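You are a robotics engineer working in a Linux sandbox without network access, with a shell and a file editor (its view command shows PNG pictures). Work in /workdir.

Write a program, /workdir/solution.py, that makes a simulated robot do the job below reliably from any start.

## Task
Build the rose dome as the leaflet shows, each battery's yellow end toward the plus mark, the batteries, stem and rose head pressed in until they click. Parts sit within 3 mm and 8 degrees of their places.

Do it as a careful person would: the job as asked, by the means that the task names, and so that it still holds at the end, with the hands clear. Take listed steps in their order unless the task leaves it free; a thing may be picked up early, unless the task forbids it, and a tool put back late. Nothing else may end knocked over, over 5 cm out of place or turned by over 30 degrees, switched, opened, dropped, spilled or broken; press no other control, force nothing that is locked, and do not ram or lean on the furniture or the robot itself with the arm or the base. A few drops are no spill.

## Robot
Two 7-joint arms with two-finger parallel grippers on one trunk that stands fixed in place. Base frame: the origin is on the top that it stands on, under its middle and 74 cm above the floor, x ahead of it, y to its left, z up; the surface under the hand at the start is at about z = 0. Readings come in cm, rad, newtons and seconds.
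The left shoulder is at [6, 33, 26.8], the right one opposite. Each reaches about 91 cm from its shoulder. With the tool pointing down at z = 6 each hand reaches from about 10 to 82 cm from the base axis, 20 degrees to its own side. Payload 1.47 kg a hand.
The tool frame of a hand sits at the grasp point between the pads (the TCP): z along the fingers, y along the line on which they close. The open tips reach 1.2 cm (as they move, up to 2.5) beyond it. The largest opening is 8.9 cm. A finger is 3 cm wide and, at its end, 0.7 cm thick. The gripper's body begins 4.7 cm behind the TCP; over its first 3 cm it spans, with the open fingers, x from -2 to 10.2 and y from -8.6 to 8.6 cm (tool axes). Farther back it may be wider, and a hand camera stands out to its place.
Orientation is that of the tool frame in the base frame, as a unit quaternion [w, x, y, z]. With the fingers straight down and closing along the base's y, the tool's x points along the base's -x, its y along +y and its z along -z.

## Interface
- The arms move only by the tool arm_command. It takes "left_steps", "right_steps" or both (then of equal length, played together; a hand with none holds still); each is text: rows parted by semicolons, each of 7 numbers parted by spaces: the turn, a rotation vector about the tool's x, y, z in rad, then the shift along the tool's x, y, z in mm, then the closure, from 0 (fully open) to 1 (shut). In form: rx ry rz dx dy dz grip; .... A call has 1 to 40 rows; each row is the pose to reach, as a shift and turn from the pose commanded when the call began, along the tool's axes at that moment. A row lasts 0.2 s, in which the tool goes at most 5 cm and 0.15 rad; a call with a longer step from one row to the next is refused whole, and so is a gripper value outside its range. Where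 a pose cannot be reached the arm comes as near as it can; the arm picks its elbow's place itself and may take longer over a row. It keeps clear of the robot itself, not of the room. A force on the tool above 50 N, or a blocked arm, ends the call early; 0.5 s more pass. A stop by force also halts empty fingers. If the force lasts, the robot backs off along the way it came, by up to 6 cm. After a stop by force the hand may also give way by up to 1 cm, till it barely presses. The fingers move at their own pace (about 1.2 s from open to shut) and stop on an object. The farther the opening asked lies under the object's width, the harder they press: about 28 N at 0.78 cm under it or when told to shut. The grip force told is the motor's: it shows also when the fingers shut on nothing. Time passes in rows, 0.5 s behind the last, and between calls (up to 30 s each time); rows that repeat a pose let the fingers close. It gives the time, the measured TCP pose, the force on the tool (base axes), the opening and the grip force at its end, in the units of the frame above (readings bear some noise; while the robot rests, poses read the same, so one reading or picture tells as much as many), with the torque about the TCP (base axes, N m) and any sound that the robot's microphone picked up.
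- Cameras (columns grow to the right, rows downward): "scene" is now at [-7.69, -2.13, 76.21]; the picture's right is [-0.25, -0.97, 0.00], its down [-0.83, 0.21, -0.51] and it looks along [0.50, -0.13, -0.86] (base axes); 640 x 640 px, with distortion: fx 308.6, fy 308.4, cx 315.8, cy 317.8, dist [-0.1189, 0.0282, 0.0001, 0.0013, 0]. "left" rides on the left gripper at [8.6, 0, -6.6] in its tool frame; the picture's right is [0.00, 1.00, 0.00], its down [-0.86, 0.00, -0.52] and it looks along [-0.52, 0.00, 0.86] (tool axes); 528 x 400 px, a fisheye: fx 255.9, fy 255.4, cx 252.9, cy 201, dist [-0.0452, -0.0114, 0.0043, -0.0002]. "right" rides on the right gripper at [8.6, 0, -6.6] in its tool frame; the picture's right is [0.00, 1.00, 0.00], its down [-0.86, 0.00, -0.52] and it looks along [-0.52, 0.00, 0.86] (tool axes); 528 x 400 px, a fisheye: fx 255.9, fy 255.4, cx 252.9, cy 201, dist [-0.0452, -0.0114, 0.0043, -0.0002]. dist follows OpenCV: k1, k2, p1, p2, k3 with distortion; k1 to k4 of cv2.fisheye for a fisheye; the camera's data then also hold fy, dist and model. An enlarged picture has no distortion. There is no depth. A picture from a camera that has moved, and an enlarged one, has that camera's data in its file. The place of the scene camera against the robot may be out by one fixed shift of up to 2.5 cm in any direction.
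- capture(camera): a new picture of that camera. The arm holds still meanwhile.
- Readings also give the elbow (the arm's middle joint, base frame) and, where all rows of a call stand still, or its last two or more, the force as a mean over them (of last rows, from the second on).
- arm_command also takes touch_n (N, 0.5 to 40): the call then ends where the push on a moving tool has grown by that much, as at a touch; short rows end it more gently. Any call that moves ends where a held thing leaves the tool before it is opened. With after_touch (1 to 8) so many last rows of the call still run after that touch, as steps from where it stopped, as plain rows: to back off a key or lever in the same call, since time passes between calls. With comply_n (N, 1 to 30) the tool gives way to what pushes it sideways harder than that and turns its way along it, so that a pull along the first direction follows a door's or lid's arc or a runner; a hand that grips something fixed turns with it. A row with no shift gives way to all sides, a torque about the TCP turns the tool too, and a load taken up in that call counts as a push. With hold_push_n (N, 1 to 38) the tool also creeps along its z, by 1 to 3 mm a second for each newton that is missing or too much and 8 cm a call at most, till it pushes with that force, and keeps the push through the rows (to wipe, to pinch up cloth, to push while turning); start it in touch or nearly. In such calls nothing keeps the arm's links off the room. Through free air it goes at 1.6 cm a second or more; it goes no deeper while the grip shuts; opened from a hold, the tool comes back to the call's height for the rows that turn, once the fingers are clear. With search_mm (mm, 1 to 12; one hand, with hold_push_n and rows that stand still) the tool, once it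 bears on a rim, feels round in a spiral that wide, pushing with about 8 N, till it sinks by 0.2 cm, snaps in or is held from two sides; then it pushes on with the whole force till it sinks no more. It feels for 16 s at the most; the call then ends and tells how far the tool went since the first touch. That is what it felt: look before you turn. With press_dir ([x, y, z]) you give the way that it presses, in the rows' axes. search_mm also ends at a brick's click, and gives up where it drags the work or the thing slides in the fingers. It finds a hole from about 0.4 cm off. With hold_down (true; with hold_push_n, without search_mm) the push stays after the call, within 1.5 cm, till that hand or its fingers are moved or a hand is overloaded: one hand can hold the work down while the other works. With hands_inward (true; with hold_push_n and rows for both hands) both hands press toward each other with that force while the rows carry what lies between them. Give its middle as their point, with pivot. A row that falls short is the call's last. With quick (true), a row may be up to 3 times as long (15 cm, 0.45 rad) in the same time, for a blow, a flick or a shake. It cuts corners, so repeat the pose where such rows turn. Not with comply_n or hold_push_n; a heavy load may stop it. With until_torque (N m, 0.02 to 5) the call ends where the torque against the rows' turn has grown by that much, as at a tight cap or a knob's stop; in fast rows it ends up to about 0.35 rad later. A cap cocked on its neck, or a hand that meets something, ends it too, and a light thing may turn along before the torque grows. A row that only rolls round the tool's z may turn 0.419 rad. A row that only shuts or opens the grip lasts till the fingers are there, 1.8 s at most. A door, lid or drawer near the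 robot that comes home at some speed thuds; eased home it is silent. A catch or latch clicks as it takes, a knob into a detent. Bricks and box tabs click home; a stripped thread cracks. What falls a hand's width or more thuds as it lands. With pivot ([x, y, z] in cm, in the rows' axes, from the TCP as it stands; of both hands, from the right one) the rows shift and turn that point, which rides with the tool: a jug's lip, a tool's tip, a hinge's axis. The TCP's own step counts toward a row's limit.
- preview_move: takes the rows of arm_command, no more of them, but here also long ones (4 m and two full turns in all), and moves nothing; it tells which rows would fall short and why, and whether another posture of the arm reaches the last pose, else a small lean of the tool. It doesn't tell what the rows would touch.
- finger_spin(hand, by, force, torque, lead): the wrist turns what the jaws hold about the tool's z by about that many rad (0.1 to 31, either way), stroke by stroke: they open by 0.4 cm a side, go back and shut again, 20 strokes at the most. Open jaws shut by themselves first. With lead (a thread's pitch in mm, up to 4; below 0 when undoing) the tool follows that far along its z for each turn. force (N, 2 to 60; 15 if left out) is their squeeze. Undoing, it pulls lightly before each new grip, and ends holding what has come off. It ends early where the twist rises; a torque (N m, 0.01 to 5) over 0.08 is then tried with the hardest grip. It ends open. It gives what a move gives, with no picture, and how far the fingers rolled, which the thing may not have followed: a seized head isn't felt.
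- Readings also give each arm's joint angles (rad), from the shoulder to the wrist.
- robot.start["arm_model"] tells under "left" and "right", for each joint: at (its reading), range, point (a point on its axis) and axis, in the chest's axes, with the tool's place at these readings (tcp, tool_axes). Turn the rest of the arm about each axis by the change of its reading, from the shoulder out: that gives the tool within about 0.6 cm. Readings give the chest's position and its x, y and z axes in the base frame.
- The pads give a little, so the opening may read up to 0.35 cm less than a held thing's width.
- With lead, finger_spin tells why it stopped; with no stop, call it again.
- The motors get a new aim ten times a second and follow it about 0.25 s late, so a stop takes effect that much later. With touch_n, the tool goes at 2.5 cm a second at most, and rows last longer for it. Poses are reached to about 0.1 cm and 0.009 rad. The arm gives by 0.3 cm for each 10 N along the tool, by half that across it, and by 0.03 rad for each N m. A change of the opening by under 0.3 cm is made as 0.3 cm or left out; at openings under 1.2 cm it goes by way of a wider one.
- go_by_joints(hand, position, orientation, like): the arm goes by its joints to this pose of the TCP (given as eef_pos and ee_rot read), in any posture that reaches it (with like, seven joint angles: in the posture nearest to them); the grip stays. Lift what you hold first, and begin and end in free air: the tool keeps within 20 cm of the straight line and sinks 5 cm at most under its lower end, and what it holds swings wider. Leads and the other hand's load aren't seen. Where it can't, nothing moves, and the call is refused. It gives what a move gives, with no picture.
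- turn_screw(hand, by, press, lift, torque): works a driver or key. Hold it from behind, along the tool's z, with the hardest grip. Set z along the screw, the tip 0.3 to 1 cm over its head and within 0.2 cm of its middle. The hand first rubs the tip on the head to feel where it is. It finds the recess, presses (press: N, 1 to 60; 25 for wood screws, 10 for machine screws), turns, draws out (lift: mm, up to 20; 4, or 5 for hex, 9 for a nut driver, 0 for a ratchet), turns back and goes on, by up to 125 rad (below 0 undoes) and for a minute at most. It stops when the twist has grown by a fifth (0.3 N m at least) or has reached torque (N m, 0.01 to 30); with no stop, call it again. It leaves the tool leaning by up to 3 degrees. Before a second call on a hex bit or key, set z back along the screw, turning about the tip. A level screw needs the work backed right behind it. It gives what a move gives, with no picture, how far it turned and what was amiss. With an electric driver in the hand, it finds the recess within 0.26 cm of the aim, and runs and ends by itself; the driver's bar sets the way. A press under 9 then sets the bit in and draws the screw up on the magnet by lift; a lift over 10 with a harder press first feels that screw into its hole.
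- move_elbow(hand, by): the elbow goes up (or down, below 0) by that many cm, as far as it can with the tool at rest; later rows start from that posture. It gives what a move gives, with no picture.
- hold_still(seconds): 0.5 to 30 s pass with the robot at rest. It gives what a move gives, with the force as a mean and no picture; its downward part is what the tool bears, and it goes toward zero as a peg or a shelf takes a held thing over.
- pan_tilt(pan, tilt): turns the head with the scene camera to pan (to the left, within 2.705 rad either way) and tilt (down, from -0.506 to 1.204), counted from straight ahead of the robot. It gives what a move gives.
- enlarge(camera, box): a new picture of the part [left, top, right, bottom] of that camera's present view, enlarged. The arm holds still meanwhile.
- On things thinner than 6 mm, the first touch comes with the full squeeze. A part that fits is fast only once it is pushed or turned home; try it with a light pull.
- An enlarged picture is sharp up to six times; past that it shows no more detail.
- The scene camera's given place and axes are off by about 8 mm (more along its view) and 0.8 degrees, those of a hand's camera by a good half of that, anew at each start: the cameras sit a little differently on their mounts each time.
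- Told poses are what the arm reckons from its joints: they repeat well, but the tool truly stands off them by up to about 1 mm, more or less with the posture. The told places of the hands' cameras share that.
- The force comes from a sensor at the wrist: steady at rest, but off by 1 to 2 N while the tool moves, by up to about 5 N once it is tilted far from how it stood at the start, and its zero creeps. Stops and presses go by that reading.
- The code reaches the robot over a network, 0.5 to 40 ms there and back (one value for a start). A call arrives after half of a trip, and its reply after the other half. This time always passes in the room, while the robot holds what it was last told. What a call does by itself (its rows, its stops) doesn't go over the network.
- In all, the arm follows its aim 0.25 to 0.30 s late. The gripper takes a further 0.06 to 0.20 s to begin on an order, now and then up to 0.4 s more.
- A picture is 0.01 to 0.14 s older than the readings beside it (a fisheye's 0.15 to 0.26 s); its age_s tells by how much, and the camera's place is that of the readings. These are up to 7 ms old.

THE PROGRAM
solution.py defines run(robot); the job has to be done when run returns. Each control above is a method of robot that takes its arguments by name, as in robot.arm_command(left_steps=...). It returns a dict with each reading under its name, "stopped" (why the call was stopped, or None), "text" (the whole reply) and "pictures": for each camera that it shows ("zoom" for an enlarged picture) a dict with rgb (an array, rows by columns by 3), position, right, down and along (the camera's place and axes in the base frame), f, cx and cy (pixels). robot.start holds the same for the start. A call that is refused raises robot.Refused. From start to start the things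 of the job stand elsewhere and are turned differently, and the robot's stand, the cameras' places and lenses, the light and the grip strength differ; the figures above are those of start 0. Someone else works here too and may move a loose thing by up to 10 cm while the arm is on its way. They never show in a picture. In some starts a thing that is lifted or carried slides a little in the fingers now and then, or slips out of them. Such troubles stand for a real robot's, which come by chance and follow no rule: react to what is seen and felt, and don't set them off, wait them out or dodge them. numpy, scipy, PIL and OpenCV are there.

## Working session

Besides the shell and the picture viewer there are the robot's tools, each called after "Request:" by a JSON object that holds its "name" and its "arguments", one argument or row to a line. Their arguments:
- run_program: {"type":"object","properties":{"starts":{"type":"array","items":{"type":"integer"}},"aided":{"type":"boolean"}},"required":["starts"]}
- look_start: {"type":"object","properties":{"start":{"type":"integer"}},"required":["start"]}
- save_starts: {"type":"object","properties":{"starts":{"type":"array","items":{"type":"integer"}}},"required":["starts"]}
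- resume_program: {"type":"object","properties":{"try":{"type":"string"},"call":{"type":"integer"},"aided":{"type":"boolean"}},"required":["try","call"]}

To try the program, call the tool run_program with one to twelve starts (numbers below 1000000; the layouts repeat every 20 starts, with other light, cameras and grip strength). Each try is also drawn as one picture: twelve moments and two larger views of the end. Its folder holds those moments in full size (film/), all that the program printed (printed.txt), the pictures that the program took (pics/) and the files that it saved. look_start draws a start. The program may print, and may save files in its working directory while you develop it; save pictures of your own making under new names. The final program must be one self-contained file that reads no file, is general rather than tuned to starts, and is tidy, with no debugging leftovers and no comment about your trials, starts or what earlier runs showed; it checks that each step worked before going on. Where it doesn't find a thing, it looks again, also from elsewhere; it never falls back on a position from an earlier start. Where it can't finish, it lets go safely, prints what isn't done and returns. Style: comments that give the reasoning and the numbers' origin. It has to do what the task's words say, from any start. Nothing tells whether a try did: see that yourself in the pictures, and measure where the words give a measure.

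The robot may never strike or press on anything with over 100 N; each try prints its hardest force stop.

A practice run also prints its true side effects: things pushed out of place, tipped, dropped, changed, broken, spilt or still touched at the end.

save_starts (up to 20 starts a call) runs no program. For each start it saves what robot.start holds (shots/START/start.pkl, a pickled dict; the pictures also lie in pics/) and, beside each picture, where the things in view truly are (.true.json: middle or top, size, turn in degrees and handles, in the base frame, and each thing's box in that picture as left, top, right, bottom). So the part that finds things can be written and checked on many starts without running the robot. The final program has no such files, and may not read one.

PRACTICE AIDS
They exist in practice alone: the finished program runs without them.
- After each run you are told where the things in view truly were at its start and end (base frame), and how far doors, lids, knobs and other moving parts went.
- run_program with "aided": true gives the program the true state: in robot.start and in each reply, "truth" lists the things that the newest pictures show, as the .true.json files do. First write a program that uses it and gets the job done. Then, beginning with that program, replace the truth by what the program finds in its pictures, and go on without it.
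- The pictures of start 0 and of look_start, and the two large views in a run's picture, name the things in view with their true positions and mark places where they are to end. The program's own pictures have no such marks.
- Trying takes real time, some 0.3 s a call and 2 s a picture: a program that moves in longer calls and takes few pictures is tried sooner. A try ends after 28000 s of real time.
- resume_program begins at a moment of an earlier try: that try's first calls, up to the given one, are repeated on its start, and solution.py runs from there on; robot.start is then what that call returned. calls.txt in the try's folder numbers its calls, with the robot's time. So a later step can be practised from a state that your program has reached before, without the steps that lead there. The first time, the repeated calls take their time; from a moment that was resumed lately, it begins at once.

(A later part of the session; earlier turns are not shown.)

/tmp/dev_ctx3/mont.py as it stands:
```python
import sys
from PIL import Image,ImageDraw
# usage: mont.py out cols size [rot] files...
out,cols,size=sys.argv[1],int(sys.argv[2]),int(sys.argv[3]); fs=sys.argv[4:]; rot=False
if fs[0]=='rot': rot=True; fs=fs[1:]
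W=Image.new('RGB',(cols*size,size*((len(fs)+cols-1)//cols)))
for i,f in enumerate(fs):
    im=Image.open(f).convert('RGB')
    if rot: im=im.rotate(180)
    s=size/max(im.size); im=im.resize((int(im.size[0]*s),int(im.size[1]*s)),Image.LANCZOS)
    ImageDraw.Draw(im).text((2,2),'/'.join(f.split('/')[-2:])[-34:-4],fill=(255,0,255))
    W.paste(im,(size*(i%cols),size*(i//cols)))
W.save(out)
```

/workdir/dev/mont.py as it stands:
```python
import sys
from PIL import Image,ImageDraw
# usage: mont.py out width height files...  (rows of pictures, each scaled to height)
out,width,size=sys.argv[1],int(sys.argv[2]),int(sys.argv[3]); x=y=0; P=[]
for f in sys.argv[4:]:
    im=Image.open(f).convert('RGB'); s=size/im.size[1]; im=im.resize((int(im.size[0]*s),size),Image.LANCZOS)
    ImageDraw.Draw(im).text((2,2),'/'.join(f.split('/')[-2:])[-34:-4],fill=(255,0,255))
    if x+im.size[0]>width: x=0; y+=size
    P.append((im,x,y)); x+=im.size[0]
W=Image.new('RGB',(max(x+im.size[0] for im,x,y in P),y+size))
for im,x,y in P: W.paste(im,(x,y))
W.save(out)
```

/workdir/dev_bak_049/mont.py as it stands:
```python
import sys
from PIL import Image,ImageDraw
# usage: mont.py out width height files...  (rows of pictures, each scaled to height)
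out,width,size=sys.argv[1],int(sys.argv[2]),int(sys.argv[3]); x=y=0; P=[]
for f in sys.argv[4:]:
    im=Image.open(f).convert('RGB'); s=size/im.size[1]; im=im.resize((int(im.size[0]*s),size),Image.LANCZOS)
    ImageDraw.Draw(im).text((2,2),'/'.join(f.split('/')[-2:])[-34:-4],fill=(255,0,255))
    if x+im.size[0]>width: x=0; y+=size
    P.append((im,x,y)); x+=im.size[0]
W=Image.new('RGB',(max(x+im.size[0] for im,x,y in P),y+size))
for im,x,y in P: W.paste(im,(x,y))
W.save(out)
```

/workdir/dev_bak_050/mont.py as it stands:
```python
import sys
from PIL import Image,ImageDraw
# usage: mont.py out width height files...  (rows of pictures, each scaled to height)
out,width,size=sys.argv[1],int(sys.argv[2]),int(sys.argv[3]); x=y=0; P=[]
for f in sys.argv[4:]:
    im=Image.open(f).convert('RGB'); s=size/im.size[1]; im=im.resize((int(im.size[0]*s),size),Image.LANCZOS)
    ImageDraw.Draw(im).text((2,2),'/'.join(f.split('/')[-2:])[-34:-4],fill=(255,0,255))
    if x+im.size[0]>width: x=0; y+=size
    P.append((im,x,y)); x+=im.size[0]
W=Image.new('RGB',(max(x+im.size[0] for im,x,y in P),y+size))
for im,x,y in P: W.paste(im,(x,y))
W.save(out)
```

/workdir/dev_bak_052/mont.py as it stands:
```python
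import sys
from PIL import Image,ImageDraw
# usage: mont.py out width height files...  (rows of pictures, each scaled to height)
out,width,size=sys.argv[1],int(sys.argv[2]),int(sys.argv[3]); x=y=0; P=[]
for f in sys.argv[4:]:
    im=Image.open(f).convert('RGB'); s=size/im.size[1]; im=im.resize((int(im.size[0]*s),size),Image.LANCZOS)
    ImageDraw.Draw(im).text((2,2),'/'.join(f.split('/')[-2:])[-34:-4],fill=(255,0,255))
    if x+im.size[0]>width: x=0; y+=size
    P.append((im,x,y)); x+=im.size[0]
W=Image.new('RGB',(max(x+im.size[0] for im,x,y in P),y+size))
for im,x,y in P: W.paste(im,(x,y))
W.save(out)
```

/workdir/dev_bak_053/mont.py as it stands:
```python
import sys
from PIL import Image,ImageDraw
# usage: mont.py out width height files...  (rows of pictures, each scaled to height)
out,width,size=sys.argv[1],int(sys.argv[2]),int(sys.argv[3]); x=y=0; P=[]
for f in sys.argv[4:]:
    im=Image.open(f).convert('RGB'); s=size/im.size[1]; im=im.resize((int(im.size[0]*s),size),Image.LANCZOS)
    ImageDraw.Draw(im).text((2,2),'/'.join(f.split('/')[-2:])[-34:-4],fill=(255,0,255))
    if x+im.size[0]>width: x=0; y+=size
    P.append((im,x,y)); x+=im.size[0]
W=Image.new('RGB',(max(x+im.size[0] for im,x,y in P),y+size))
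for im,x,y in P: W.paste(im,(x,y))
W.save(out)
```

```bash
cd /workdir && sed -n 260,521p dev/e_things.py
```

```text
            yaws = np.arange(0, TURN if tilt % 180 else TURN / (self.turns or 50), 0.13)
            guess = max((upright(place, yaw) * rest for yaw in yaws),
                        key=lambda guess: sum(search(view, self.outline, [guess], 4.5)[1] for view in views[::2]))
            pose, _ = locate(views, self.outline, [guess], 4.5, [0.3, 0.3, 0.5, 0.15, 0.15, 0.15])
            pose, score = fit(views, self.outline, pose, [0.3, 0.3, 0.3, 0.15, 0.15, 0.15])
            log("  rest", tilt, bearing, "%.2f" % score, "tilt %.0f" % np.degrees(pose.tilt))   #D
            # Upside down, much of the outline is the same; what counts is how many edges are explained.
            return (score - 0.3) * sum(len(in_picture(view, pose, self.outline)[0]) for view in views), pose, score

        found = [attempt(*rest) for rest in self.rests]
        if max(score for *_, score in found) < 0.45:
            found += [attempt(tilt + 25, bearing) for tilt, _ in self.rests[:2] for bearing in (90, -90, 0)]
        return max(found, key=lambda one: one[0])[1:]

    def seats(self):
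        """Its poses in the finished dome, in the base's frame; the leaflet lines all up with x."""
        count = self.turns or len(ROUND)
        return [upright(self.height * UP, k * TURN / count) for k in range(count)]

    def gauge_built(self, views, due):
        """Its pose in the build. Green on green, any edge counts; clutter alone then scores under 0.3."""
        if self.clear:
            return locate(views, dome_foot_outline, [due], 0.9, [0.3, 0.3, FIXED, FIXED, FIXED, FIXED])
        if self.green:
            pose, score = fit(views, lambda eye: colourless(self.outline(eye)), due,
                              [0.15, 0.15, 0.2, FIXED, FIXED, 0.08 if self.turns else FIXED])
            if score > 0.42:
                return pose, score
        return self.gauge(views, due)

    def gauge_held(self, view, guess):
        """Its pose in the fingers. One view tells depth poorly, so that is trusted unless it has slid."""
        spread = np.array([0.3, 0.15, 0.04, 0.02, 0.05, 0.1 if self.turns else FIXED])
        found, _ = search(view, self.held_outline, [guess], 1.3, view.tool.axis)
        fits = [fit([view], self.held_outline, start, spread, frame=view.tool.R) for start in (guess, found)]
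        # Mostly it has stayed where it was; a slide has to explain clearly more edges.
        stayed, slid = (score * len(in_picture(view, pose, self.held_outline)[0]) for pose, score in fits)
        pose, score = fits[int(slid > 1.15 * stayed)]
        if length(pose.p - guess.p) > 0.25:
            spread[2], spread[4] = 0.5, 0.12
            pose, score = fit([view], self.held_outline, pose, spread, frame=view.tool.R)
        return pose, score


class Battery(Part):
    def __init__(self):
        solid = [(x, 0, CELL_R, CELL_R) for x in np.linspace(-1.8, 1.8, 5)]
        super().__init__("battery", battery_outline, solid, 1, 1.0, 0.75, by_hue(battery_outline(ABOVE)))
        # The fingers have to fit between the cradle's lugs, 3.4 cm apart and 1.1 cm above its foot.
        # It first bears on the clips, 0.65 cm above its place.
        self.fitting(grips([0, np.pi], LEANS, 0.25, 1.1, 1.4), (1.1, 1.7), 2.7, CRADLE_Z + 0.05, 1.5,
                     click=True, slack=0.9, loose=2.2, rests=[(0, 0)])

    def rolled(self, pose, post=None):
        """The same pose with the grips on top; leaning by 0.2 rad, the inner finger misses the post."""
        along, middle = pose.R[:, 0], pose(CELL_R * UP)
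        across = unit(np.cross(UP, along))
        roll = 0 if post is None else -0.2 * np.sign(across @ (middle - post))
        return Pose(middle, axes_from(np.cross(along, across), across) @ rot(roll * X)) * Pose(-CELL_R * UP)

    def lies(self, post):
        super().lies(post)
        self.pose = self.rolled(self.pose, post)

    def seats(self):
        return [self.rolled(Pose([0, side * CRADLE_Y, self.height]), np.zeros(3)) for side in (1, -1)]


class Rose(Part):
    """It lies on its side, x upward. The pads take its bloom from above; the tool leans to stand it up."""

    middle = BLOOM_Z * UP
    askew = False

    def __init__(self):
        solid = [pole([BLOOM_Z], BLOOM_R), pole([0.6], 0.85), pole([1.8], 1.1)]
        super().__init__("rose head", socket_outline, solid, 0, 2.0, 0.85, by_hue(rim(BLOOM_R, 2.3, RED)), 0.4)
        made = []
        for lean in np.radians([35, 45, 55, 65, 75, 85]):
            for side in (0.0, 0.2, -0.2):
                R = pointing_down(side, lean)
                # The tips reach 1.3 cm past the bloom's middle.
                made.append((Pose(self.middle + R[:, 2] * (1.3 - tip_reach(5.0)), R),
                             2 * abs(lean - 0.9) + 5 * abs(side)))
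        self.fitting(made, (4.0, 5.9), 7.0, 11.6, 0.9, click=True, green=True, play=1.6, tint=RED, rests=[(75, 0)])
        self.sideways = self.usual

    def bloom(self, views, guess):
        """The middle of the red ball near guess, or None."""
        points = []
        for view in views:
            red = view.shades[..., 0] - view.shades[..., 1:].max(-1) > 0.55
            pixels = np.argwhere(ndimage.binary_opening(red))[:, ::-1].astype(np.int32)
            pixels = pixels[length(pixels - view.pixels(guess)) < 3.6 * view.scale(guess)]
            if len(pixels) < 6 * view.scale(guess) ** 2:   # its outline holds about 15 square cm
                return None
            hull = cv2.moments(cv2.convexHull(pixels))
            points.append(view.camera.p + view.rays(np.array([hull["m10"], hull["m01"]]) / hull["m00"]))
        return crossing([view.camera.p for view in views], points, guess)

    def pointing(self, views, bloom):
        """Its pose with the socket in the greenest of all directions round the bloom."""
        k = np.arange(1500) + 0.5   # a golden-angle spiral spreads directions evenly
        rise = 1 - 2 * k / len(k)
        ways = heading(2.39996 * k) * np.sqrt(1 - rise ** 2)[:, None] + UP * rise[:, None]
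        ways = ways[ways[:, 2] > -0.42]   # lower, the socket would be in the table
        score = 0
        for view in views:
            green = view.shades[..., 1] - view.shades[..., 0]
            green = cv2.GaussianBlur(np.clip(green - np.median(green), 0, 0.3), (0, 0), 0.35 * view.scale(bloom))
            score = score + sample(green, view.pixels(bloom + 3.6 * ways)[:, None])[:, 0]
        return lying(bloom + BLOOM_Z * ways[score.argmax()], -ways[score.argmax()])

    def from_scan(self, pose, view):
        return self.pointing([view], pose.p + BLOOM_R * UP)

    def gauge(self, views, guess):
        bloom = self.bloom(views, guess(self.middle))
        if bloom is None:
            return guess, 0.0
        if guess.tilt < 0.3:   # upright, it hides its socket
            return guess.shifted(bloom - guess(self.middle)), 1.0
        # The sepals are green too, and may draw the first guess half a centimetre aside.
        rough = self.pointing(views, bloom)
        fits = [fit(views, socket_outline, lying(foot, bloom - foot), [0.3, 0.3, 0.3, 0.1, 0.1, 0.1], 0.4)
                for foot in (rough.p, *rough(0.45 * heading(ROUND[::4])))]
        pose, score = max(fits, key=lambda found: found[1])
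        return lying(pose.p, bloom - pose.p), score

    gauge_built = gauge

    def gauge_resting(self, views, place):
        return self.gauge(views, lying(place + BLOOM_R * UP + BLOOM_Z * X, -X))

    def extent(self, pose):
        return pose(np.vstack([np.zeros(3), self.middle + BLOOM_R * np.vstack([np.eye(3), -np.eye(3)])]))

    def gauge_held(self, view, guess):
        """Squeezed, the bloom stays where it is but may turn, so the socket is looked for all round."""
        found, _ = search(view, socket_outline, [guess], 1.3, view.camera.axis)
        pose, score = fit([view], socket_outline, found, [0.3, 0.3, 0.3, 0.1, 0.1, 0.1])
        return Pose(pose.p, between(guess.axis, guess(self.middle) - pose.p) @ guess.R), score


class Bow(Part):
    """It is soft: the fingers squash it along the line on which they close, and it springs back."""

    def __init__(self):
        loops = [beads(r, z, size, 2) for r, z, size in ((2.2, 0.8, 0.6), (3.7, 1.0, 1.0), (3.9, 1.9, 0.9))]
        tails = [beads(r, 0.4, size, 2, np.radians(-48)) for r, size in ((2.4, 0.5), (3.9, 0.8))]
        super().__init__("bow", bow_outline, [pole([0.6], 1.4), *loops, *tails], 2, 1.5, 0.62,
                         by_hue(bow_outline(ABOVE)))
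        # The pads take its ring between loops and tails; asked for 1.95 cm, they hold it with about 7 N.
        # The ring is oval then, yet just wide enough for the knob's edge to enter, at which it springs round.
        self.fitting(grips([-0.47, np.pi - 0.47], LEANS, 0.2, 0.8, 2.4), (1.6, 3.2), 4.3, PLINTH_TOP + FLANGE,
                     KNOB_TOP - FLANGE, squeeze=1.95, tint=RED, rests=[(0, 0), (180, 0), (144, 0), (90, 155)])
        self.overturned = from_below([np.pi / 2, -np.pi / 2], 0.45, 2.4), self.widths, 3.8

    def gauge_built(self, views, due):
        """The knob tells where it has to be; only its turn is open."""
        def outline(eye):
            return past_post(bow_outline(eye), eye, KNOB_R, KNOB_TOP - FLANGE)
        return max((fit(views, outline, due * Pose(R=rot(turn * UP)), [0.1, 0.1, 0.2, FIXED, FIXED, 0.05])
                    for turn in np.linspace(-0.48, 0.48, 13)), key=lambda found: found[1])

    def gauge_held(self, view, guess):
        across = guess.R.T @ view.tool.R[:, 1]
        squash = np.eye(3) - (1 - view.gap / (2 * BOW_R)) * np.outer(across, across)
        self.held_outline = moved(Pose(R=squash), bow_outline)
        pose, score = super().gauge_held(view, guess)
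        return pose * Pose(R=rot(-0.035 * UP)), score   # springing round, it turns by some 2 degrees


class Leaves(Part):
    """So many leaves round a hub that slides down the stem; on_side: its tilt on the hub's foot and two leaves."""

    green = True

    def __init__(self, name, edges, count, height, leaf, sure, pitch, on_side, blot=()):
        outline = partial(leaves_outline, edges, height)
        solid = [pole([0.6, height - 0.6], 0.65)] + [beads(r, z, size, count) for r, z, size in leaf]
        super().__init__(name, outline, solid, count, 0.7, sure, np.vstack([outline(ABOVE)[:-48], *blot]), pitch)
        gaps = (np.arange(count) + 0.5) * TURN / count   # between its leaves
        self.edges = edges
        self.rests = [(0, 0), (180, 0), (on_side, np.degrees(gaps[0]) - 90)]
        self.overturned = from_below(gaps + np.pi, 0.75, 1.3), (1.0, 1.7), 2.7

    def twist(self, views, due, span, within):
        """Its pose if it is clearly seen turned on its hub by more than within (and up to span), else None.

        The hub looks the same at any turn, so only the leaves are fitted. Clutter alone scores up to 0.4.
        """
        fits = [fit(views, lambda eye: colourless(self.edges), due * Pose(R=rot(turn * UP)),
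                    [0.05, 0.05, 0.08, FIXED, FIXED, 0.05], 0.2, due.R) for turn in np.arange(-span, span, 0.09)]
        straight = [score for pose, score in fits if abs(wrap((due.inverse() * pose).yaw, TURN / self.turns)) < within]
        pose, score = max(fits, key=lambda found: found[1])
        log("  leaves", self.name, "%.0f %.2f %.2f" % (np.degrees(wrap((due.inverse() * pose).yaw, TURN / self.turns)), score, max(straight, default=0)))   #D
        return pose if score > max(straight + [0.35]) + 0.1 else None

    def gauge_held(self, view, guess):
        """The hub may roll between the pads while they close."""
        pose, score = super().gauge_held(view, guess)
        rolled = self.twist([view], pose, 0.54, np.radians(3))
        return super().gauge_held(view, rolled) if rolled else (pose, score)


def make_parts():
    """The parts in the leaflet's order."""
    solid = [beads(3.9, 1.3, 1.35, 16), beads(2.0, 1.4, 1.3, 6), pole([2.8], 1.25)]
    cover = Part("moss cover", cover_outline, solid, 0, 5.0, 0.65,
                 by_hue(np.vstack([rim(1.5, 5.2, GREEN), rim(4, 1.2, -YELLOW, n=12)])), 0.4)
    cover.fitting(grips(ROUND, LEANS, 2.95, 3.6, 2.3), (1.9, 2.7), 3.8, DECK, 1.75, rests=[(0, 0)])

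    ring = Part("light ring", ring_outline, [beads(1.7, 0.55, 0.58, 12)], 8, 2.0, 0.73, ring_outline(ABOVE)[:56], 0.2)
    ring.fitting(grips(ROUND, LEANS, 0.2, 0.7, 4.3), (3.8, 4.9), 5.8, 5.2, 1.2,
                 seen=0.5, tint=3 * BRIGHT, rests=[(0, 0), (180, 0), (90, 0)])
    ring.overturned = from_below(ROUND, 1.0, 4.3), *ring.usual[1:]

    shaft = np.vstack([rim(z, STEM_R, GREEN, n=8) for z in (3, 4, 5, 6, 7, 7.5)] + [rim(2, HUB_R, GREEN, n=16)])
    solid = [pole(np.arange(0.3, 7.5, 0.59), 0.33), pole([1.8], 0.68)]
    stem = Part("stem", stem_outline, solid, 0, 0.7, 0.5, shaft, 0.2)
    # It stands in a socket of the peg board. The tips take it just over its collar, and push on that.
    stem.fitting(grips(ROUND, LEANS[:3], 2.1, 3.6, 0.6, ahead=0.7), (0.3, 0.9), 2.4, 4.8, 1.6,
                 click=True, green=True, raised=1.2, held_outline=stem_foot_outline, rests=[(94, 0), (0, 0)])
    # Lying, it is pinched with the fingers' lower corner 0.1 cm over the table, and the other one clear of its collar.
    pinches = [(grip, cost + height - 5) for height, past in ((5.0, 0.3), (6.5, 0.26), (7.6, 0.2))
               for grip, cost in from_beside([0], (1.05, 1.2, 1.55, -1.2, -1.35, -1.5), height, past, 0.6)]
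    stem.sideways = pinches, stem.widths, 1.7

    pair = Leaves("leaf pair", PAIR, 2, 1.8, [(1.5, 1.1, 0.8), (2.5, 1.3, 1.2), (3.8, 1.5, 0.8)], 0.7, 0.25, 71)
    # Pinched by its leaves' edges it would roll; leaning, the fingers reach its hub with one corner.
    pair.fitting(grips([0, np.pi], [0.42, -0.42], 0.9, 1.3, 1.3) + grips([0, np.pi], [0.6, -0.6], 0.7, 1.1, 1.3),
                 (1.1, 1.7), 2.7, 6.8, 5.7)
    # On its side it is too squat to be tipped up: it would only slide. The fingers' edge has to pass the leaves,
    # which begin 0.9 cm from its foot and stand out 1.15 cm above its axis.
    pair.sideways = [grip for lean in (1.15, 1.24, 1.3) for grip in from_beside(
        [np.pi / 2, -np.pi / 2], (-lean, lean), 0.9 - 1.5 / np.tan(lean), 0.35, 1.3)], (1.0, 1.7), 2.3

    trio = Leaves("leaf trio", TRIO, 3, 1.8, [(1.4, 1.2, 0.6), (2.3, 1.2, 0.8)], 0.72, 0.25, 51)
    trio.fitting(along_leaves(3, LEANS, 0.3, 1.3, 4.8, 0.78), (3.4, 5.3), 6.2, 8.6, 3.9)

    # From far up its small leaves blur, so it is also scanned as a green blot.
    star = Leaves("sepal star", STAR, 5, 1.2, [(1.4, 1.0, 0.45)], 0.5, 0.2, 49,
                  [widened(by_hue(rim(1.1, 1.55, GREEN, n=20)), 3.5)])
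    star.fitting(along_leaves(5, LEANS, 0.2, 1.05, 3.45, 0.17), (2.7, 3.9), 4.8, 10.4, 2.1)

    # The thin gold band is scanned as two steps, each with its inner sample on the band.
    band = [rim(0.2, DOME_R - 0.1 + 0.27 * way, way * (YELLOW + DARK), n=24) for way in (1, -1)]
    solid = [beads(5.1, 1.0, 1.0, 16), pole([6.1, 9, 11.6], 6.1), pole([18, 19.7], 1.2)]
    dome = Part("dome", knob_outline, solid, 0, 5.8, 0.36,
                np.vstack(band + [rim(FLANGE, 1.66, YELLOW, n=32), rim(20.5, KNOB_R, YELLOW, n=16)]))
    dome.fitting(grips(ROUND, LEANS[:5], 18.5, 19.7, 2.1), (1.7, 2.5), 4.0, PLINTH_TOP, 3.6, heavy=True, clear=True,
                 pushes=(3, 3, 3), slack=0.7, play=0.9, held_outline=band_outline)
    return [Battery(), Battery(), cover, ring, stem, pair, trio, star, Rose(), dome, Bow()]


def make_boards():
    """The peg board, with the stem's socket at (-8.5, 4), and the small battery rest."""
    pegs = [(0, 4, 1.7, 0.3), (8.5, 4, 1.7, 0.3), (-5.5, -4.5, 1.7, 0.3), (5.5, -4.5, 1.7, 0.3), (-8.5, 4, 1.9, 0.9)]
    return [Board("peg board", (12, 8, 1.0), pegs, 2, 0.55, 0.5),
            Board("rest", (4, 4, 0.8), [pole([0], 0)], 4, 0.58, 0.33)]
```

```bash
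cd /workdir && python3 dev/mont.py /tmp/m1.jpg 1500 420 runs/054_start2521/s046_find.jpg runs/054_start2521/s047_rest_ring.jpg runs/054_start2530/s040_find.jpg runs/054_start2530/s041_rest_ring.jpg; grep -E '^(=====|TROUBLE|TRUE|size up|STOP|SLIP|DROPPED|VERDICT)' runs/054_start2530/log.txt | cut -c1-200 | head -30
```

```text
===== battery 127.5
===== battery 185.4
===== moss cover 248.3
===== light ring 304.4
DROPPED light ring [36.98 11.64 11.24] [ 0.78 -0.73 -0.  ]
TROUBLE light ring the light ring was dropped
===== light ring 343.1
size up light ring [37.41 14.45  7.07] tilt 157 score 0.99
TRUE light ring ([37.4, 14.2, 6.6], 23)
size up light ring [24.58 -8.81  1.8 ] tilt 155 score 0.00
size up light ring [ 36.75 -13.71   1.8 ] tilt 155 score 0.00
size up light ring [ 48.89 -23.94   1.79] tilt 155 score 0.05
size up light ring [ 46.   -17.58   1.92] tilt 155 score 0.03
size up light ring [34.19 21.79  3.43] tilt 152 score 0.04
size up light ring [ 54.45 -20.23   2.46] tilt 86 score 0.18
size up light ring [43.73 25.54  1.13] tilt 180 score 0.00
size up light ring [42.95  9.59  3.28] tilt 155 score 0.12
TRUE light ring ([38.6, -8.8, 2.1], 90)
TROUBLE light ring the light ring is nowhere to be seen
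===== light ring 884.3
size up light ring [ 53.98 -18.49   0.83] tilt 87 score 0.21
size up light ring [ 54.18 -18.6    1.25] tilt 86 score 0.19
size up light ring [ 43.29 -22.1    1.56] tilt 154 score 0.05
size up light ring [ 43.97 -22.39   1.92] tilt 155 score 0.04
size up light ring [ 43.92 -20.12   1.96] tilt 155 score 0.06
size up light ring [ 51.84 -24.66   2.49] tilt 90 score 0.14
size up light ring [ 50.47 -23.18   1.01] tilt 178 score 0.03
size up light ring [ 50.19 -23.11   1.17] tilt 179 score 0.02
TRUE light ring ([38.6, -8.8, 2.1], 90)
TROUBLE light ring the light ring is nowhere to be seen
```

View /tmp/m1.jpg

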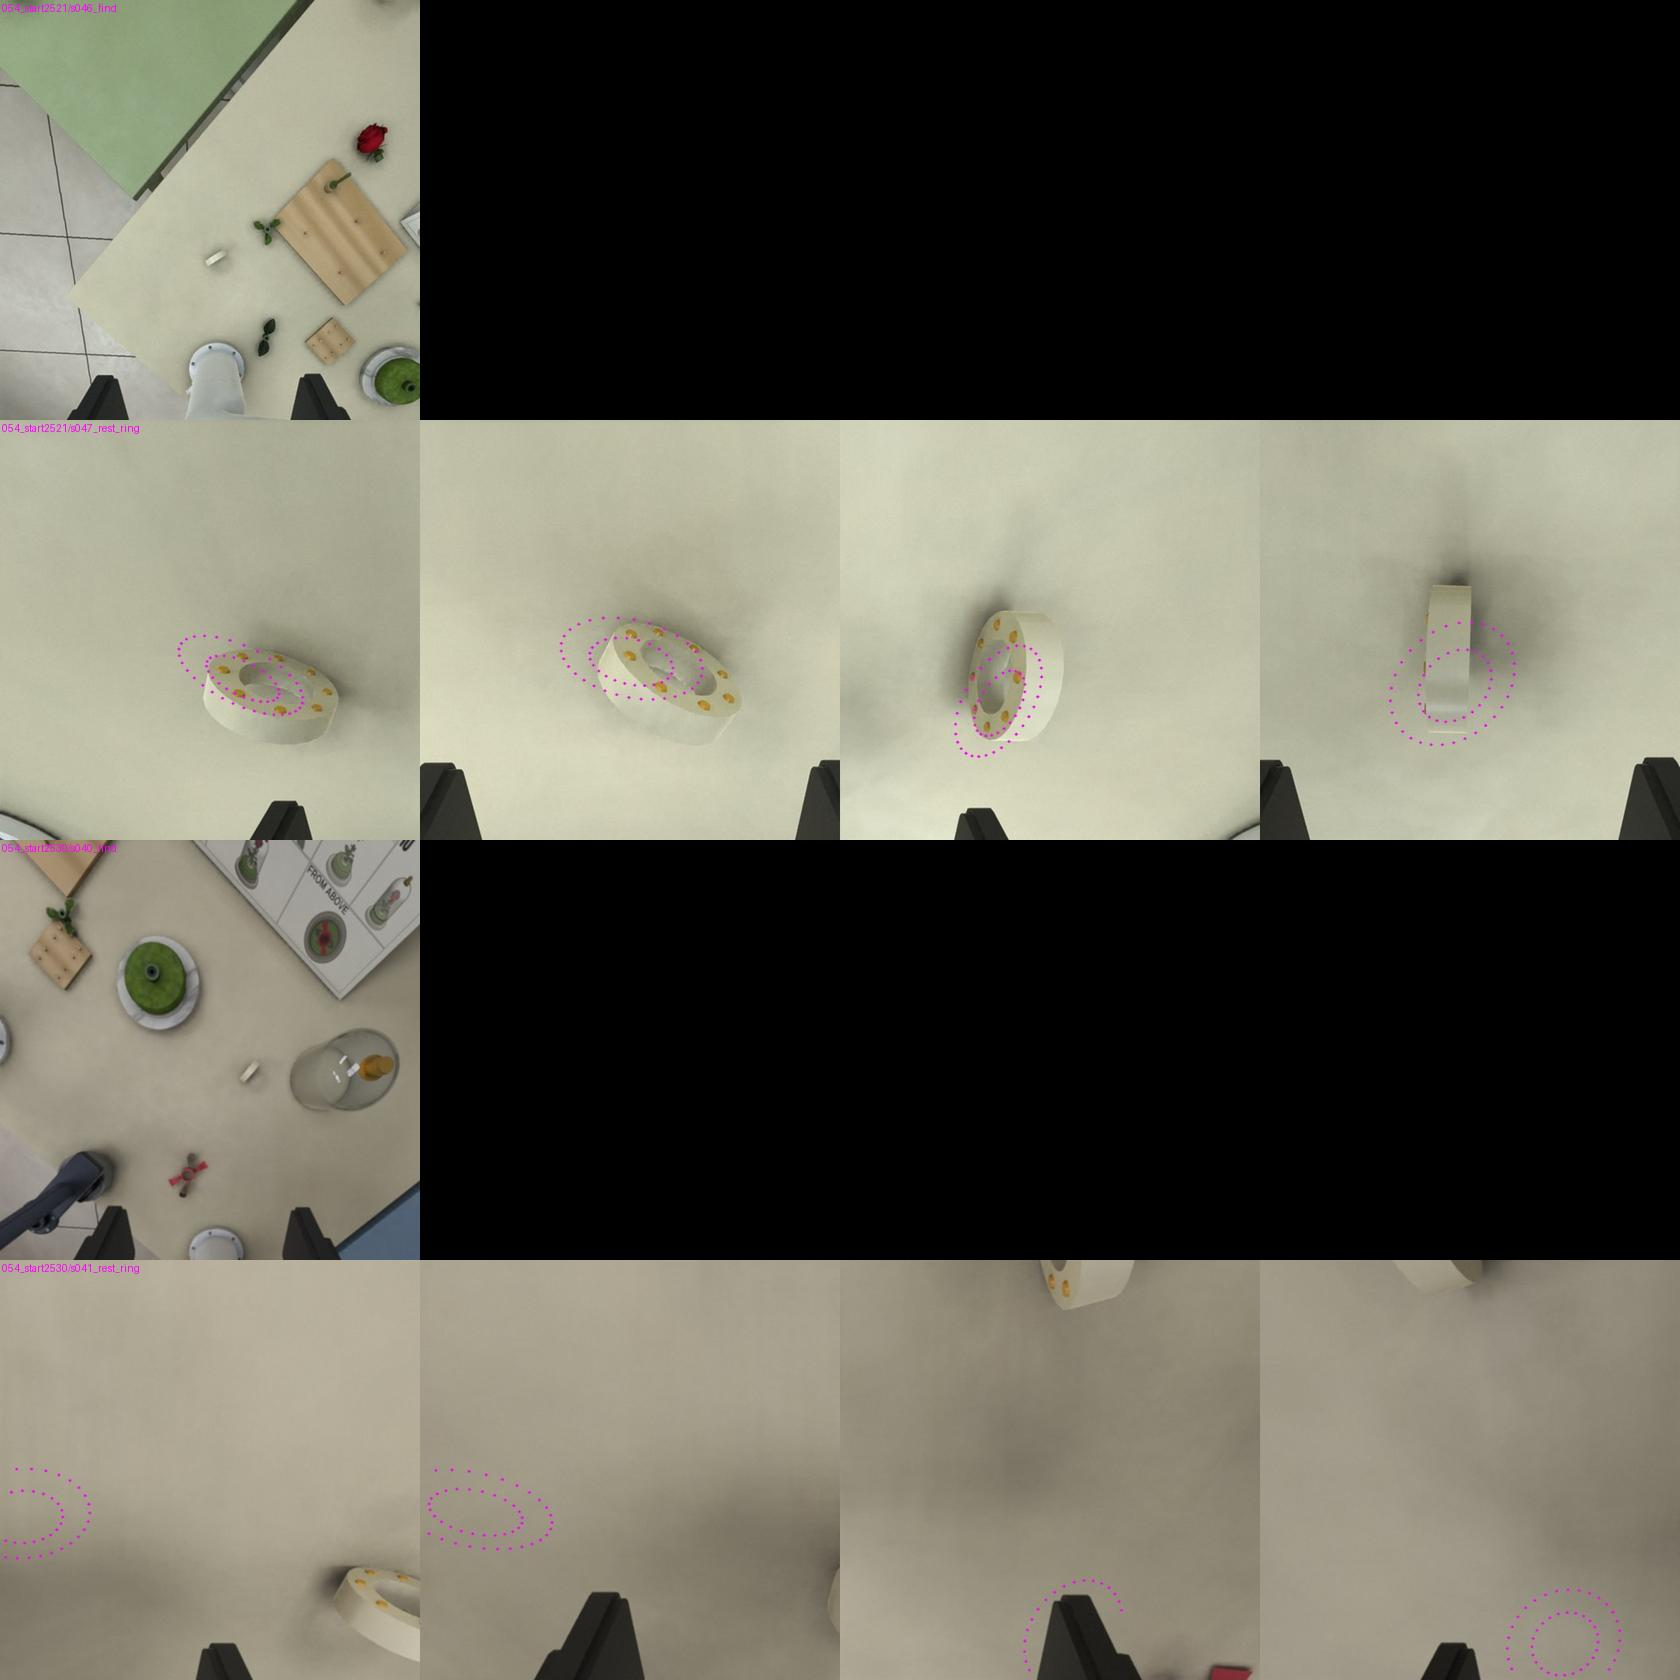

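```bash
cd /workdir && grep -n -A12 'FIND light ring' runs/054_start2521/log.txt | cut -c1-160 | sed -n 1,70p; cat dev/c_cam.py
```

```text
128:FIND light ring
129-  [040_glance_dome cpu 47]
130-glance dome left [ 38.52 -14.77   0.  ] missing []
131-  [041_find cpu 48]
132-refused left [26.08 19.54 28.48] [26.38 31.02  9.  ] [-0.22 -1.16  0.49  2.61  0.5   1.52  0.01] [-0.72 -1.24  1.03  3.03  1.    1.3   0.16]
133-  rest 0 0 0.37 tilt 1
134-  rest 180 0 0.69 tilt 179
135-  rest 90 0 0.04 tilt 91
136-  [042_rest_ring cpu 55]
137-size up light ring [29.36 27.81  1.1 ] tilt 179 score 0.69
138-TRUE light ring None
139-plan light ring 39 [(17.3, 'r', -0.55, 0.58), (17.6, 'r', -0.55, 0.59), (17.8, 'r', -0.55, 0.57)]
140-  [043_glance_dome cpu 62]
--
147:FIND light ring
148-  [045_glance_dome cpu 71]
149-glance dome left [ 38.52 -14.77   0.  ] missing []
150-  [046_find cpu 71]
151-  rest 0 0 0.06 tilt 8
152-  rest 180 0 0.06 tilt 179
153-  rest 90 0 0.11 tilt 90
154-  rest 25 90 0.10 tilt 27
155-  rest 25 -90 0.10 tilt 27
156-  rest 25 0 0.05 tilt 23
157-  rest 205 90 0.09 tilt 152
158-  rest 205 -90 0.08 tilt 158
159-  rest 205 0 0.09 tilt 152
--
224:FIND light ring
225-  [067_glance_dome cpu 221]
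226-glance dome left [ 38.52 -14.77   0.  ] missing []
227-  [068_find cpu 222]
228-  [069_find cpu 222]
229-  [070_find cpu 222]
230-  [071_find cpu 223]
231-  [072_find cpu 223]
232-  [073_find cpu 223]
233-  [074_find cpu 224]
234-  [075_find cpu 224]
235-  [076_find cpu 224]
236-  [077_find cpu 225]
--
268:FIND light ring
269-  [086_glance_dome cpu 281]
270-glance dome left [ 38.52 -14.77   0.  ] missing []
271-  [087_find cpu 281]
272-  [088_find cpu 281]
273-  [089_find cpu 281]
274-  [090_find cpu 282]
275-  [091_find cpu 282]
276-  [092_find cpu 282]
277-  [093_find cpu 283]
278-  [094_find cpu 283]
279-  [095_find cpu 283]
280-SHORT [-7.91 33.02  8.1 ] [-4.34 29.46  8.1 ] [-2.58 -1.03 -1.1   3.   -0.59  1.31  1.03] [2.57] [-0.2  0.9 -0.2] ['clock: 1088.7', "left hand out of reach,
--
284:FIND light ring
285-  [096_glance_dome cpu 285]
286-glance dome left [ 38.52 -14.77   0.  ] missing []
287-  [097_find cpu 285]
288-  [098_find cpu 286]
289-  [099_find cpu 286]
290-  [100_find cpu 286]
291-  [101_find cpu 287]
292-  [102_find cpu 287]
293-  [103_find cpu 287]
294-  [104_find cpu 288]
295-  [105_find cpu 288]
296-  rest 0 0 0.01 tilt 1
--
# ---------------------------------------------------------------- pictures

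class View:
    """A picture with its camera: maps points of the base frame to pixels and back."""

    def __init__(self, picture, mount=Pose(), tool=None, gap=FULL_GAP, load=()):
        self.rgb, self.tool, self.gap, self.load = picture["rgb"], tool, gap, load
        axes = np.column_stack([picture[k] for k in ("right", "down", "along")])
        self.told = Pose(picture["position"], Rotation.from_matrix(axes).as_matrix())
        self.camera = self.told * mount
        self.focal = np.array([picture["f"], picture.get("fy", picture["f"])])
        self.centre = np.array([picture["cx"], picture["cy"]])
        self.model, self.dist = picture.get("model"), picture.get("dist")
        self.size = np.array(self.rgb.shape[1::-1])

    def pixels(self, points, camera=None):
        c = (camera or self.camera).inverse()(points)
        flat = c[..., :2] / np.maximum(c[..., 2:], 1e-3)
        k = self.dist
        if self.model == "fisheye":
            angle = np.arctan2(length(c[..., :2]), c[..., 2])
            flat = unit(c[..., :2]) * (angle * np.polyval([*k[::-1], 1], angle ** 2))[..., None]
        elif k is not None:
            a, b, r2 = flat[..., 0], flat[..., 1], np.minimum((flat ** 2).sum(-1), 4)
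            s = np.polyval([k[4], k[1], k[0], 1], r2)
            flat = np.stack([a * s + 2 * k[2] * a * b + k[3] * (r2 + 2 * a * a),
                             b * s + k[2] * (r2 + 2 * b * b) + 2 * k[3] * a * b], -1)
        return flat * self.focal + self.centre

    def rays(self, pixels):
        """Directions through these pixels; for enlarged pictures, which have no distortion."""
        flat = (np.asarray(pixels, float) - self.centre) / self.focal
        return unit(np.concatenate([flat, np.ones_like(flat[..., :1])], -1)) @ self.camera.R.T

    @cached_property
    def shades(self):
        """Log of the colours, so that a step between two colours is the same in any light."""
        return np.log(cv2.GaussianBlur(self.rgb.astype(np.float32), (0, 0), 1.0) + 10)

    def scale(self, point):
        """Pixels per cm at this point."""
        return self.focal[0] / max(self.camera.axis @ (point - self.camera.p), 5.0)

    def shows(self, points):
        """Which points lie in the picture and not behind the camera's own fingers or their load."""
        pixels = self.pixels(points)
        seen = ((pixels > 3) & (pixels < self.size - 4)).all(-1)
        if self.tool is not None:
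            back, tip = self.tool.inverse(), tip_reach(self.gap)
            eye = back(self.camera.p)
            way = back(points) - eye + 1e-9
            for side in (1, -1):
                corners = np.array([[-FINGER_HALF, side * (self.gap / 2 - 0.04), -9],
                                    [FINGER_HALF, side * (self.gap / 2 + 1.3), tip + 0.1]])
                hits = (corners[:, None] - eye) / way.reshape(-1, 3)
                enter, leave = hits.min(0).max(1), hits.max(0).min(1)
                seen &= ~((enter < leave) & (enter < 1.03)).reshape(seen.shape)
            for *middle, radius in self.load:
                share = np.clip(way @ (middle - eye) / (way ** 2).sum(-1), 0, 1)
                seen &= length(eye + share[..., None] * way - middle) > radius
        return seen


def sample(image, pixels):
    pixels = np.asarray(pixels, np.float32)
    return cv2.remap(image, pixels[..., 0], pixels[..., 1], cv2.INTER_LINEAR,
                     borderMode=cv2.BORDER_REPLICATE)


# ---------------------------------------------------------------- fitting outlines

# An outline is a function from the eye's place, in the thing's own frame, to rows of 12
# numbers: a point on a visible edge, the edge's direction, the way out of the shape, and
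# a cue, weights on log red, green and blue whose sum is higher inside than outside.
DARK = np.array([-0.33, -0.33, -0.33])
BRIGHT = -DARK
YELLOW = np.array([0.4, 0.4, -0.8])
GREEN = np.array([-1.0, 0.8, -0.2])
RED = np.array([0.8, -0.9, -0.1])
WOOD = np.array([1.6, -1.0, -0.8])
PAPER = np.array([-2.0, 0.0, 2.0])
ANY = np.zeros(3)   # any change of colour


def edge_rows(points, along, out, cue):
    return np.hstack([np.broadcast_to(a, np.shape(points)) for a in (points, along, out, cue)])


def rim(z, radius, cue, eye=None, side=1, middle=(0, 0), n=40):
    """A level circle; with eye only its near half (side 1) or far half (side -1)."""
    out = heading(np.arange(n) * TURN / n)
    if eye is not None:
        out = out[side * (out @ eye - radius) > 0.1 * length(eye[:2])]
    return edge_rows(at_height(middle, z) + radius * out, np.cross(UP, out), out, cue)


def stroke(a, b, out, cue, n=10):
    """A straight edge from a to b."""
    a, b = np.array(a, float), np.array(b, float)
    return edge_rows(a + np.linspace(0.08, 0.92, n)[:, None] * (b - a), unit(b - a), out, cue)


def flanks(low, high, radius, cue, eye, n=10):
    """The two straight sides of an upright cylinder; none when it is seen end on."""
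    if length(eye[:2]) < max(1.5 * radius, 0.15 * abs(eye[2])):
        return np.zeros((0, 12))
    spread = np.arccos(radius / length(eye[:2]))
    outs = heading(bearing(eye) + np.array([spread, -spread]))
    return np.vstack([stroke(radius * out + low * UP, radius * out + high * UP, out, cue, n)
                      for out in outs])


def turned(pose, rows):
    """Rows given in the frame pose."""
    return np.hstack([pose(rows[:, :3]), rows[:, 3:6] @ pose.R.T, rows[:, 6:9] @ pose.R.T, rows[:, 9:]])


def moved(pose, outline):
    """The outline of a thing that has this pose."""
    return lambda eye: turned(pose, outline(pose.inverse()(eye)))


def all_round(outline):
    """The points of an outline, seen from above and from four sides."""
    return np.vstack([outline(100 * UP + 60 * way)[:, :3] for way in (X, Y, -X, -Y)])


def in_picture(view, pose, outline):
    """The outline's visible rows, with their pixels and outward normals in the picture."""
    rows = outline(pose.inverse()(view.camera.p))
    rows = rows[view.shows(pose(rows[:, :3]))]
    pixels = view.pixels(pose(rows[:, :3]))
    along, out = (view.pixels(pose(rows[:, :3] + 0.01 * rows[:, k:k + 3])) - pixels for k in (3, 6))
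    normals = unit(along)[:, ::-1] * [1, -1]
    return rows, pixels, normals * np.sign((normals * out).sum(1, keepdims=True))


def contrast(steps, cues):
    """How well colour steps (inside minus outside; last axis) agree with their cues."""
    return np.where(cues.any(-1), (steps * cues).sum(-1), length(steps) * 0.58)


def find_edges(view, pose, outline, reach):
    """For each outline point the best edge within reach cm, across the outline.

    Gives the points, the edges' pixels, their normals and their weights (0: no edge).
    """
    rows, pixels, normals = in_picture(view, pose, outline)
    if not len(rows):
        return rows[:, :3], pixels, normals, np.zeros(0)
    span = max(reach * view.scale(pose.p), 3.5)
    pitch = max(0.5, span / 30)
    across = np.arange(-span - 3 * pitch, span + 3 * pitch, pitch)
    grid = pixels[:, None] + across[:, None] * normals[:, None]
    sideways = normals[:, None, ::-1] * [1, -1]
    profile = sum(sample(view.shades, grid + s * sideways) for s in (-1.5, 0, 1.5)) / 3
    blur = max(1.0, pitch)
    # Scaled so that a sharp edge gives about the size of its step.
    steps = -ndimage.gaussian_filter1d(profile, blur / pitch, axis=1, order=1) * (3 + 2 * blur) / pitch
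    strength = contrast(steps, rows[:, None, 9:])
    peaks = (strength[:, 1:-1] >= strength[:, :-2]) & (strength[:, 1:-1] > strength[:, 2:])
    merit = np.sqrt(np.maximum(strength[:, 1:-1], 0)) * peaks * np.exp(-(across[1:-1] / span) ** 2)
    best, each = merit.argmax(1) + 1, np.arange(len(rows))
    left, top, right = (strength[each, best + k] for k in (-1, 0, 1))
    offset = across[best] + pitch * np.clip((left - right) / (2 * (left - 2 * top + right) - 1e-9), -1, 1)
    weights = np.clip((top - 0.05) / 0.12, 0, 1) * (merit.max(1) > 0)
    return rows[:, :3], pixels + offset[:, None] * normals, normals, weights


def beside(view, pose, edges, camera=None):
    """How far (cm) an outline's points lie beside the edges that were found for them."""
    points, pixels, normals, _ = edges
    return ((view.pixels(pose(points), camera) - pixels) * normals).sum(1) / view.scale(pose.p)


def solve_edges(misses, weights, spread, tolerance, start):
    """Robust Gauss-Newton: the numbers, expected within spread of 0, that make misses small."""
    x = start.copy()
    for _ in range(4):
        miss = misses(x)
        J = np.column_stack([(misses(x + 1e-4 * e) - miss) / 1e-4 for e in np.eye(len(x))])
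        # Neighbouring edge points err together, so each counts as a quarter of a measurement.
        w = weights / (1 + (miss / tolerance) ** 2) ** 2 / (2 * tolerance) ** 2
        x -= np.linalg.solve(J.T @ (J * w[:, None]) + np.diag(spread ** -2.0),
                             J.T @ (w * miss) + x / spread ** 2)
    return x


def fit(views, outline, guess, spread, reach=0.3, frame=np.eye(3)):
    """Move the pose guess till the outline lies on the edges in all views.

    spread: how far the guess may be off along (cm) and about (rad) the axes of frame.
    Gives the pose and the share of the outline that has an edge on it.
    """
    def posed(x):
        return Pose(guess.p + frame @ x[:3], rot(frame @ x[3:]) @ guess.R)

    def misses(x):
        return np.concatenate([beside(view, posed(x), edges) for view, edges in zip(views, found)])

    x, finest = np.zeros(6), 1.0 / min(view.scale(guess.p) for view in views)
    for share in (1, 0.7, 0.45, 0.3, 0.2, 0.2):
        found = [find_edges(view, posed(x), outline, reach * share) for view in views]
        weights = np.concatenate([f[3] for f in found])
        if weights.sum() < 6:
            return guess, 0.0
        x = solve_edges(misses, weights, np.array(spread, float), max(reach * share / 3, finest), x)
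    return posed(x), float(np.mean(weights * (np.abs(misses(x)) < max(0.035, 1.5 * finest))))


def search(view, outline, guesses, reach, level=UP):
    """Slide each guess across the picture by up to reach cm; gives the best pose and its score.

    The shift is made in the plane at right angles to level.
    """
    scale = view.scale(guesses[0].p)
    shrink = max(1.0, reach * scale / 40, scale / 30)
    image = cv2.GaussianBlur(view.shades, (0, 0), 0.6 * shrink)
    n = int(reach * scale / shrink) + 1
    shifts = np.mgrid[-n:n + 1, -n:n + 1].reshape(2, -1).T * shrink
    shifts = shifts[length(shifts) <= reach * scale + shrink]
    best = guesses[0], 0.0
    for guess in guesses:
        rows, pixels, normals = in_picture(view, guess, outline)
        if len(rows) < 8:
            continue
        grid, side = pixels[:, None] + shifts, 1.5 * shrink * normals[:, None]
        strength = contrast(sample(image, grid - side) - sample(image, grid + side), rows[:, None, 9:])
        score = np.tanh(strength / 0.25).mean(0)
        if score.max() > best[1]:
            anchor = guess(rows[:, :3].mean(0))
            ray = view.rays(view.pixels(anchor) + shifts[score.argmax()])
            reached = view.camera.p + ray * (level @ (anchor - view.camera.p)) / (level @ ray)
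            best = guess.shifted(reached - anchor), float(score.max())
    return best


def scan(view, rows, yaws, middle, radius, pitch):
    """Try an outline, as seen from above, at every place of the table near middle and at each yaw.

    Gives the best few poses with their scores (0 to 1).
    """
    n, margin = int(radius / pitch), int(length(rows[:, :2]).max() / pitch) + 3
    grid = at_height(middle, 0) + pitch * np.mgrid[-n - margin:n + margin + 1, -n - margin:n + margin + 1,
                                                   0:1][..., 0].transpose(1, 2, 0)
    image = cv2.GaussianBlur(view.shades, (0, 0), max(0.01, 0.5 * pitch * view.scale(at_height(middle, 0)) - 1))
    # The picture is laid flat once for each height and cue, so that trying all places is a shift.
    kinds, kind = np.unique(np.column_stack([np.round(2 * rows[:, 2]) / 2, rows[:, 9:]]), axis=0, return_inverse=True)
    flat = [sample(image @ np.float32(k[1:] / 0.3), view.pixels(grid + k[0] * UP)) for k in kinds]
    scores = np.zeros((len(yaws), 2 * n + 1, 2 * n + 1), np.float32)
    for score, yaw in zip(scores, yaws):
        at = turned(upright([0, 0, 0], yaw), rows)
        inside, outside = (np.rint(at[:, :2] / pitch + s * at[:, 6:8]).astype(int) + margin for s in (-1.1, 1.1))
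        for k, (a, b), (c, d) in zip(kind.ravel(), inside, outside):
            step = flat[k][a:a + 2 * n + 1, b:b + 2 * n + 1] - flat[k][c:c + 2 * n + 1, d:d + 2 * n + 1]
            score += np.clip(step, -1, 1, out=step)
    places = grid[margin:-margin, margin:-margin]
    best = scores.max(0) / len(rows) * view.shows(places + rows[:, 2].max() * UP)
    found = []
    for _ in range(6):
        i, j = np.unravel_index(best.argmax(), best.shape)
        found.append((upright(places[i, j], yaws[scores[:, i, j].argmax()]), float(best[i, j])))
        best[length(places - places[i, j]) < 1.5 + 0.3 * margin * pitch] = 0
    return found


def crossing(eyes, points, guess):
    """Where the lines from the eyes through these points meet; guess settles what they leave open."""
    across = [np.eye(3) - np.outer(way, way) for way in unit(np.array(points) - eyes)]
    weak = 0.001 * np.eye(3)
    return np.linalg.solve(sum(across) + weak, sum(a @ eye for a, eye in zip(across, eyes)) + weak @ guess)


def locate(views, outline, guesses, reach, spread):
    """Find an outline within reach cm of one of the guesses in each view, then fit it in all."""
    found = [search(view, outline, guesses, reach) for view in views]
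    best = max(found, key=lambda f: f[1])[0]
    middle = best.R @ outline(100 * UP)[:, :3].mean(0)
    points = [pose.p + middle for pose, _ in found]
    met = crossing([view.camera.p for view in views], points, best.p + middle) - middle
    if spread[2] > 0.1 and length(met - best.p) < 3 * spread[2] + 0.3:
        best = Pose(met, best.R)
    return fit(views, outline, best, spread)


def calibrate(views, found, guess, tool):
    """The camera's true pose in its told frame; gives that mount and the thing's pose.

    All views but the last show one thing that stands on the table near the pose guess, the last
    one shows the hand's own fingertips with the tool at tool. found: their edges in each view.
    """
    def unpack(x):
        return Pose(x[:3], rot(x[3:6])), upright(at_height(guess.p, 0) + x[6:9], guess.yaw + x[9])

    def misses(x):
        mount, pose = unpack(x)
        return np.concatenate([beside(view, tool if view is views[-1] else pose, edges, view.told * mount)
                               for view, edges in zip(views, found)])

    # A mount is off by about 5 mm and half a degree; the arm knows the table's height to 1 mm.
    spread = np.array([0.5, 0.5, 0.5, 0.01, 0.01, 0.01, 2, 2, 0.03, 0.2])
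    # The arm's own errors don't enter the view of the fingertips, so that counts for much more.
    weights = np.concatenate([edges[3] for edges in found[:-1]] + [25 * found[-1][3]])
    x = np.zeros(10)
    for tolerance in (1.0, 0.3, 0.1):
        x = solve_edges(misses, weights, spread, tolerance, x)
    return unpack(x)
```

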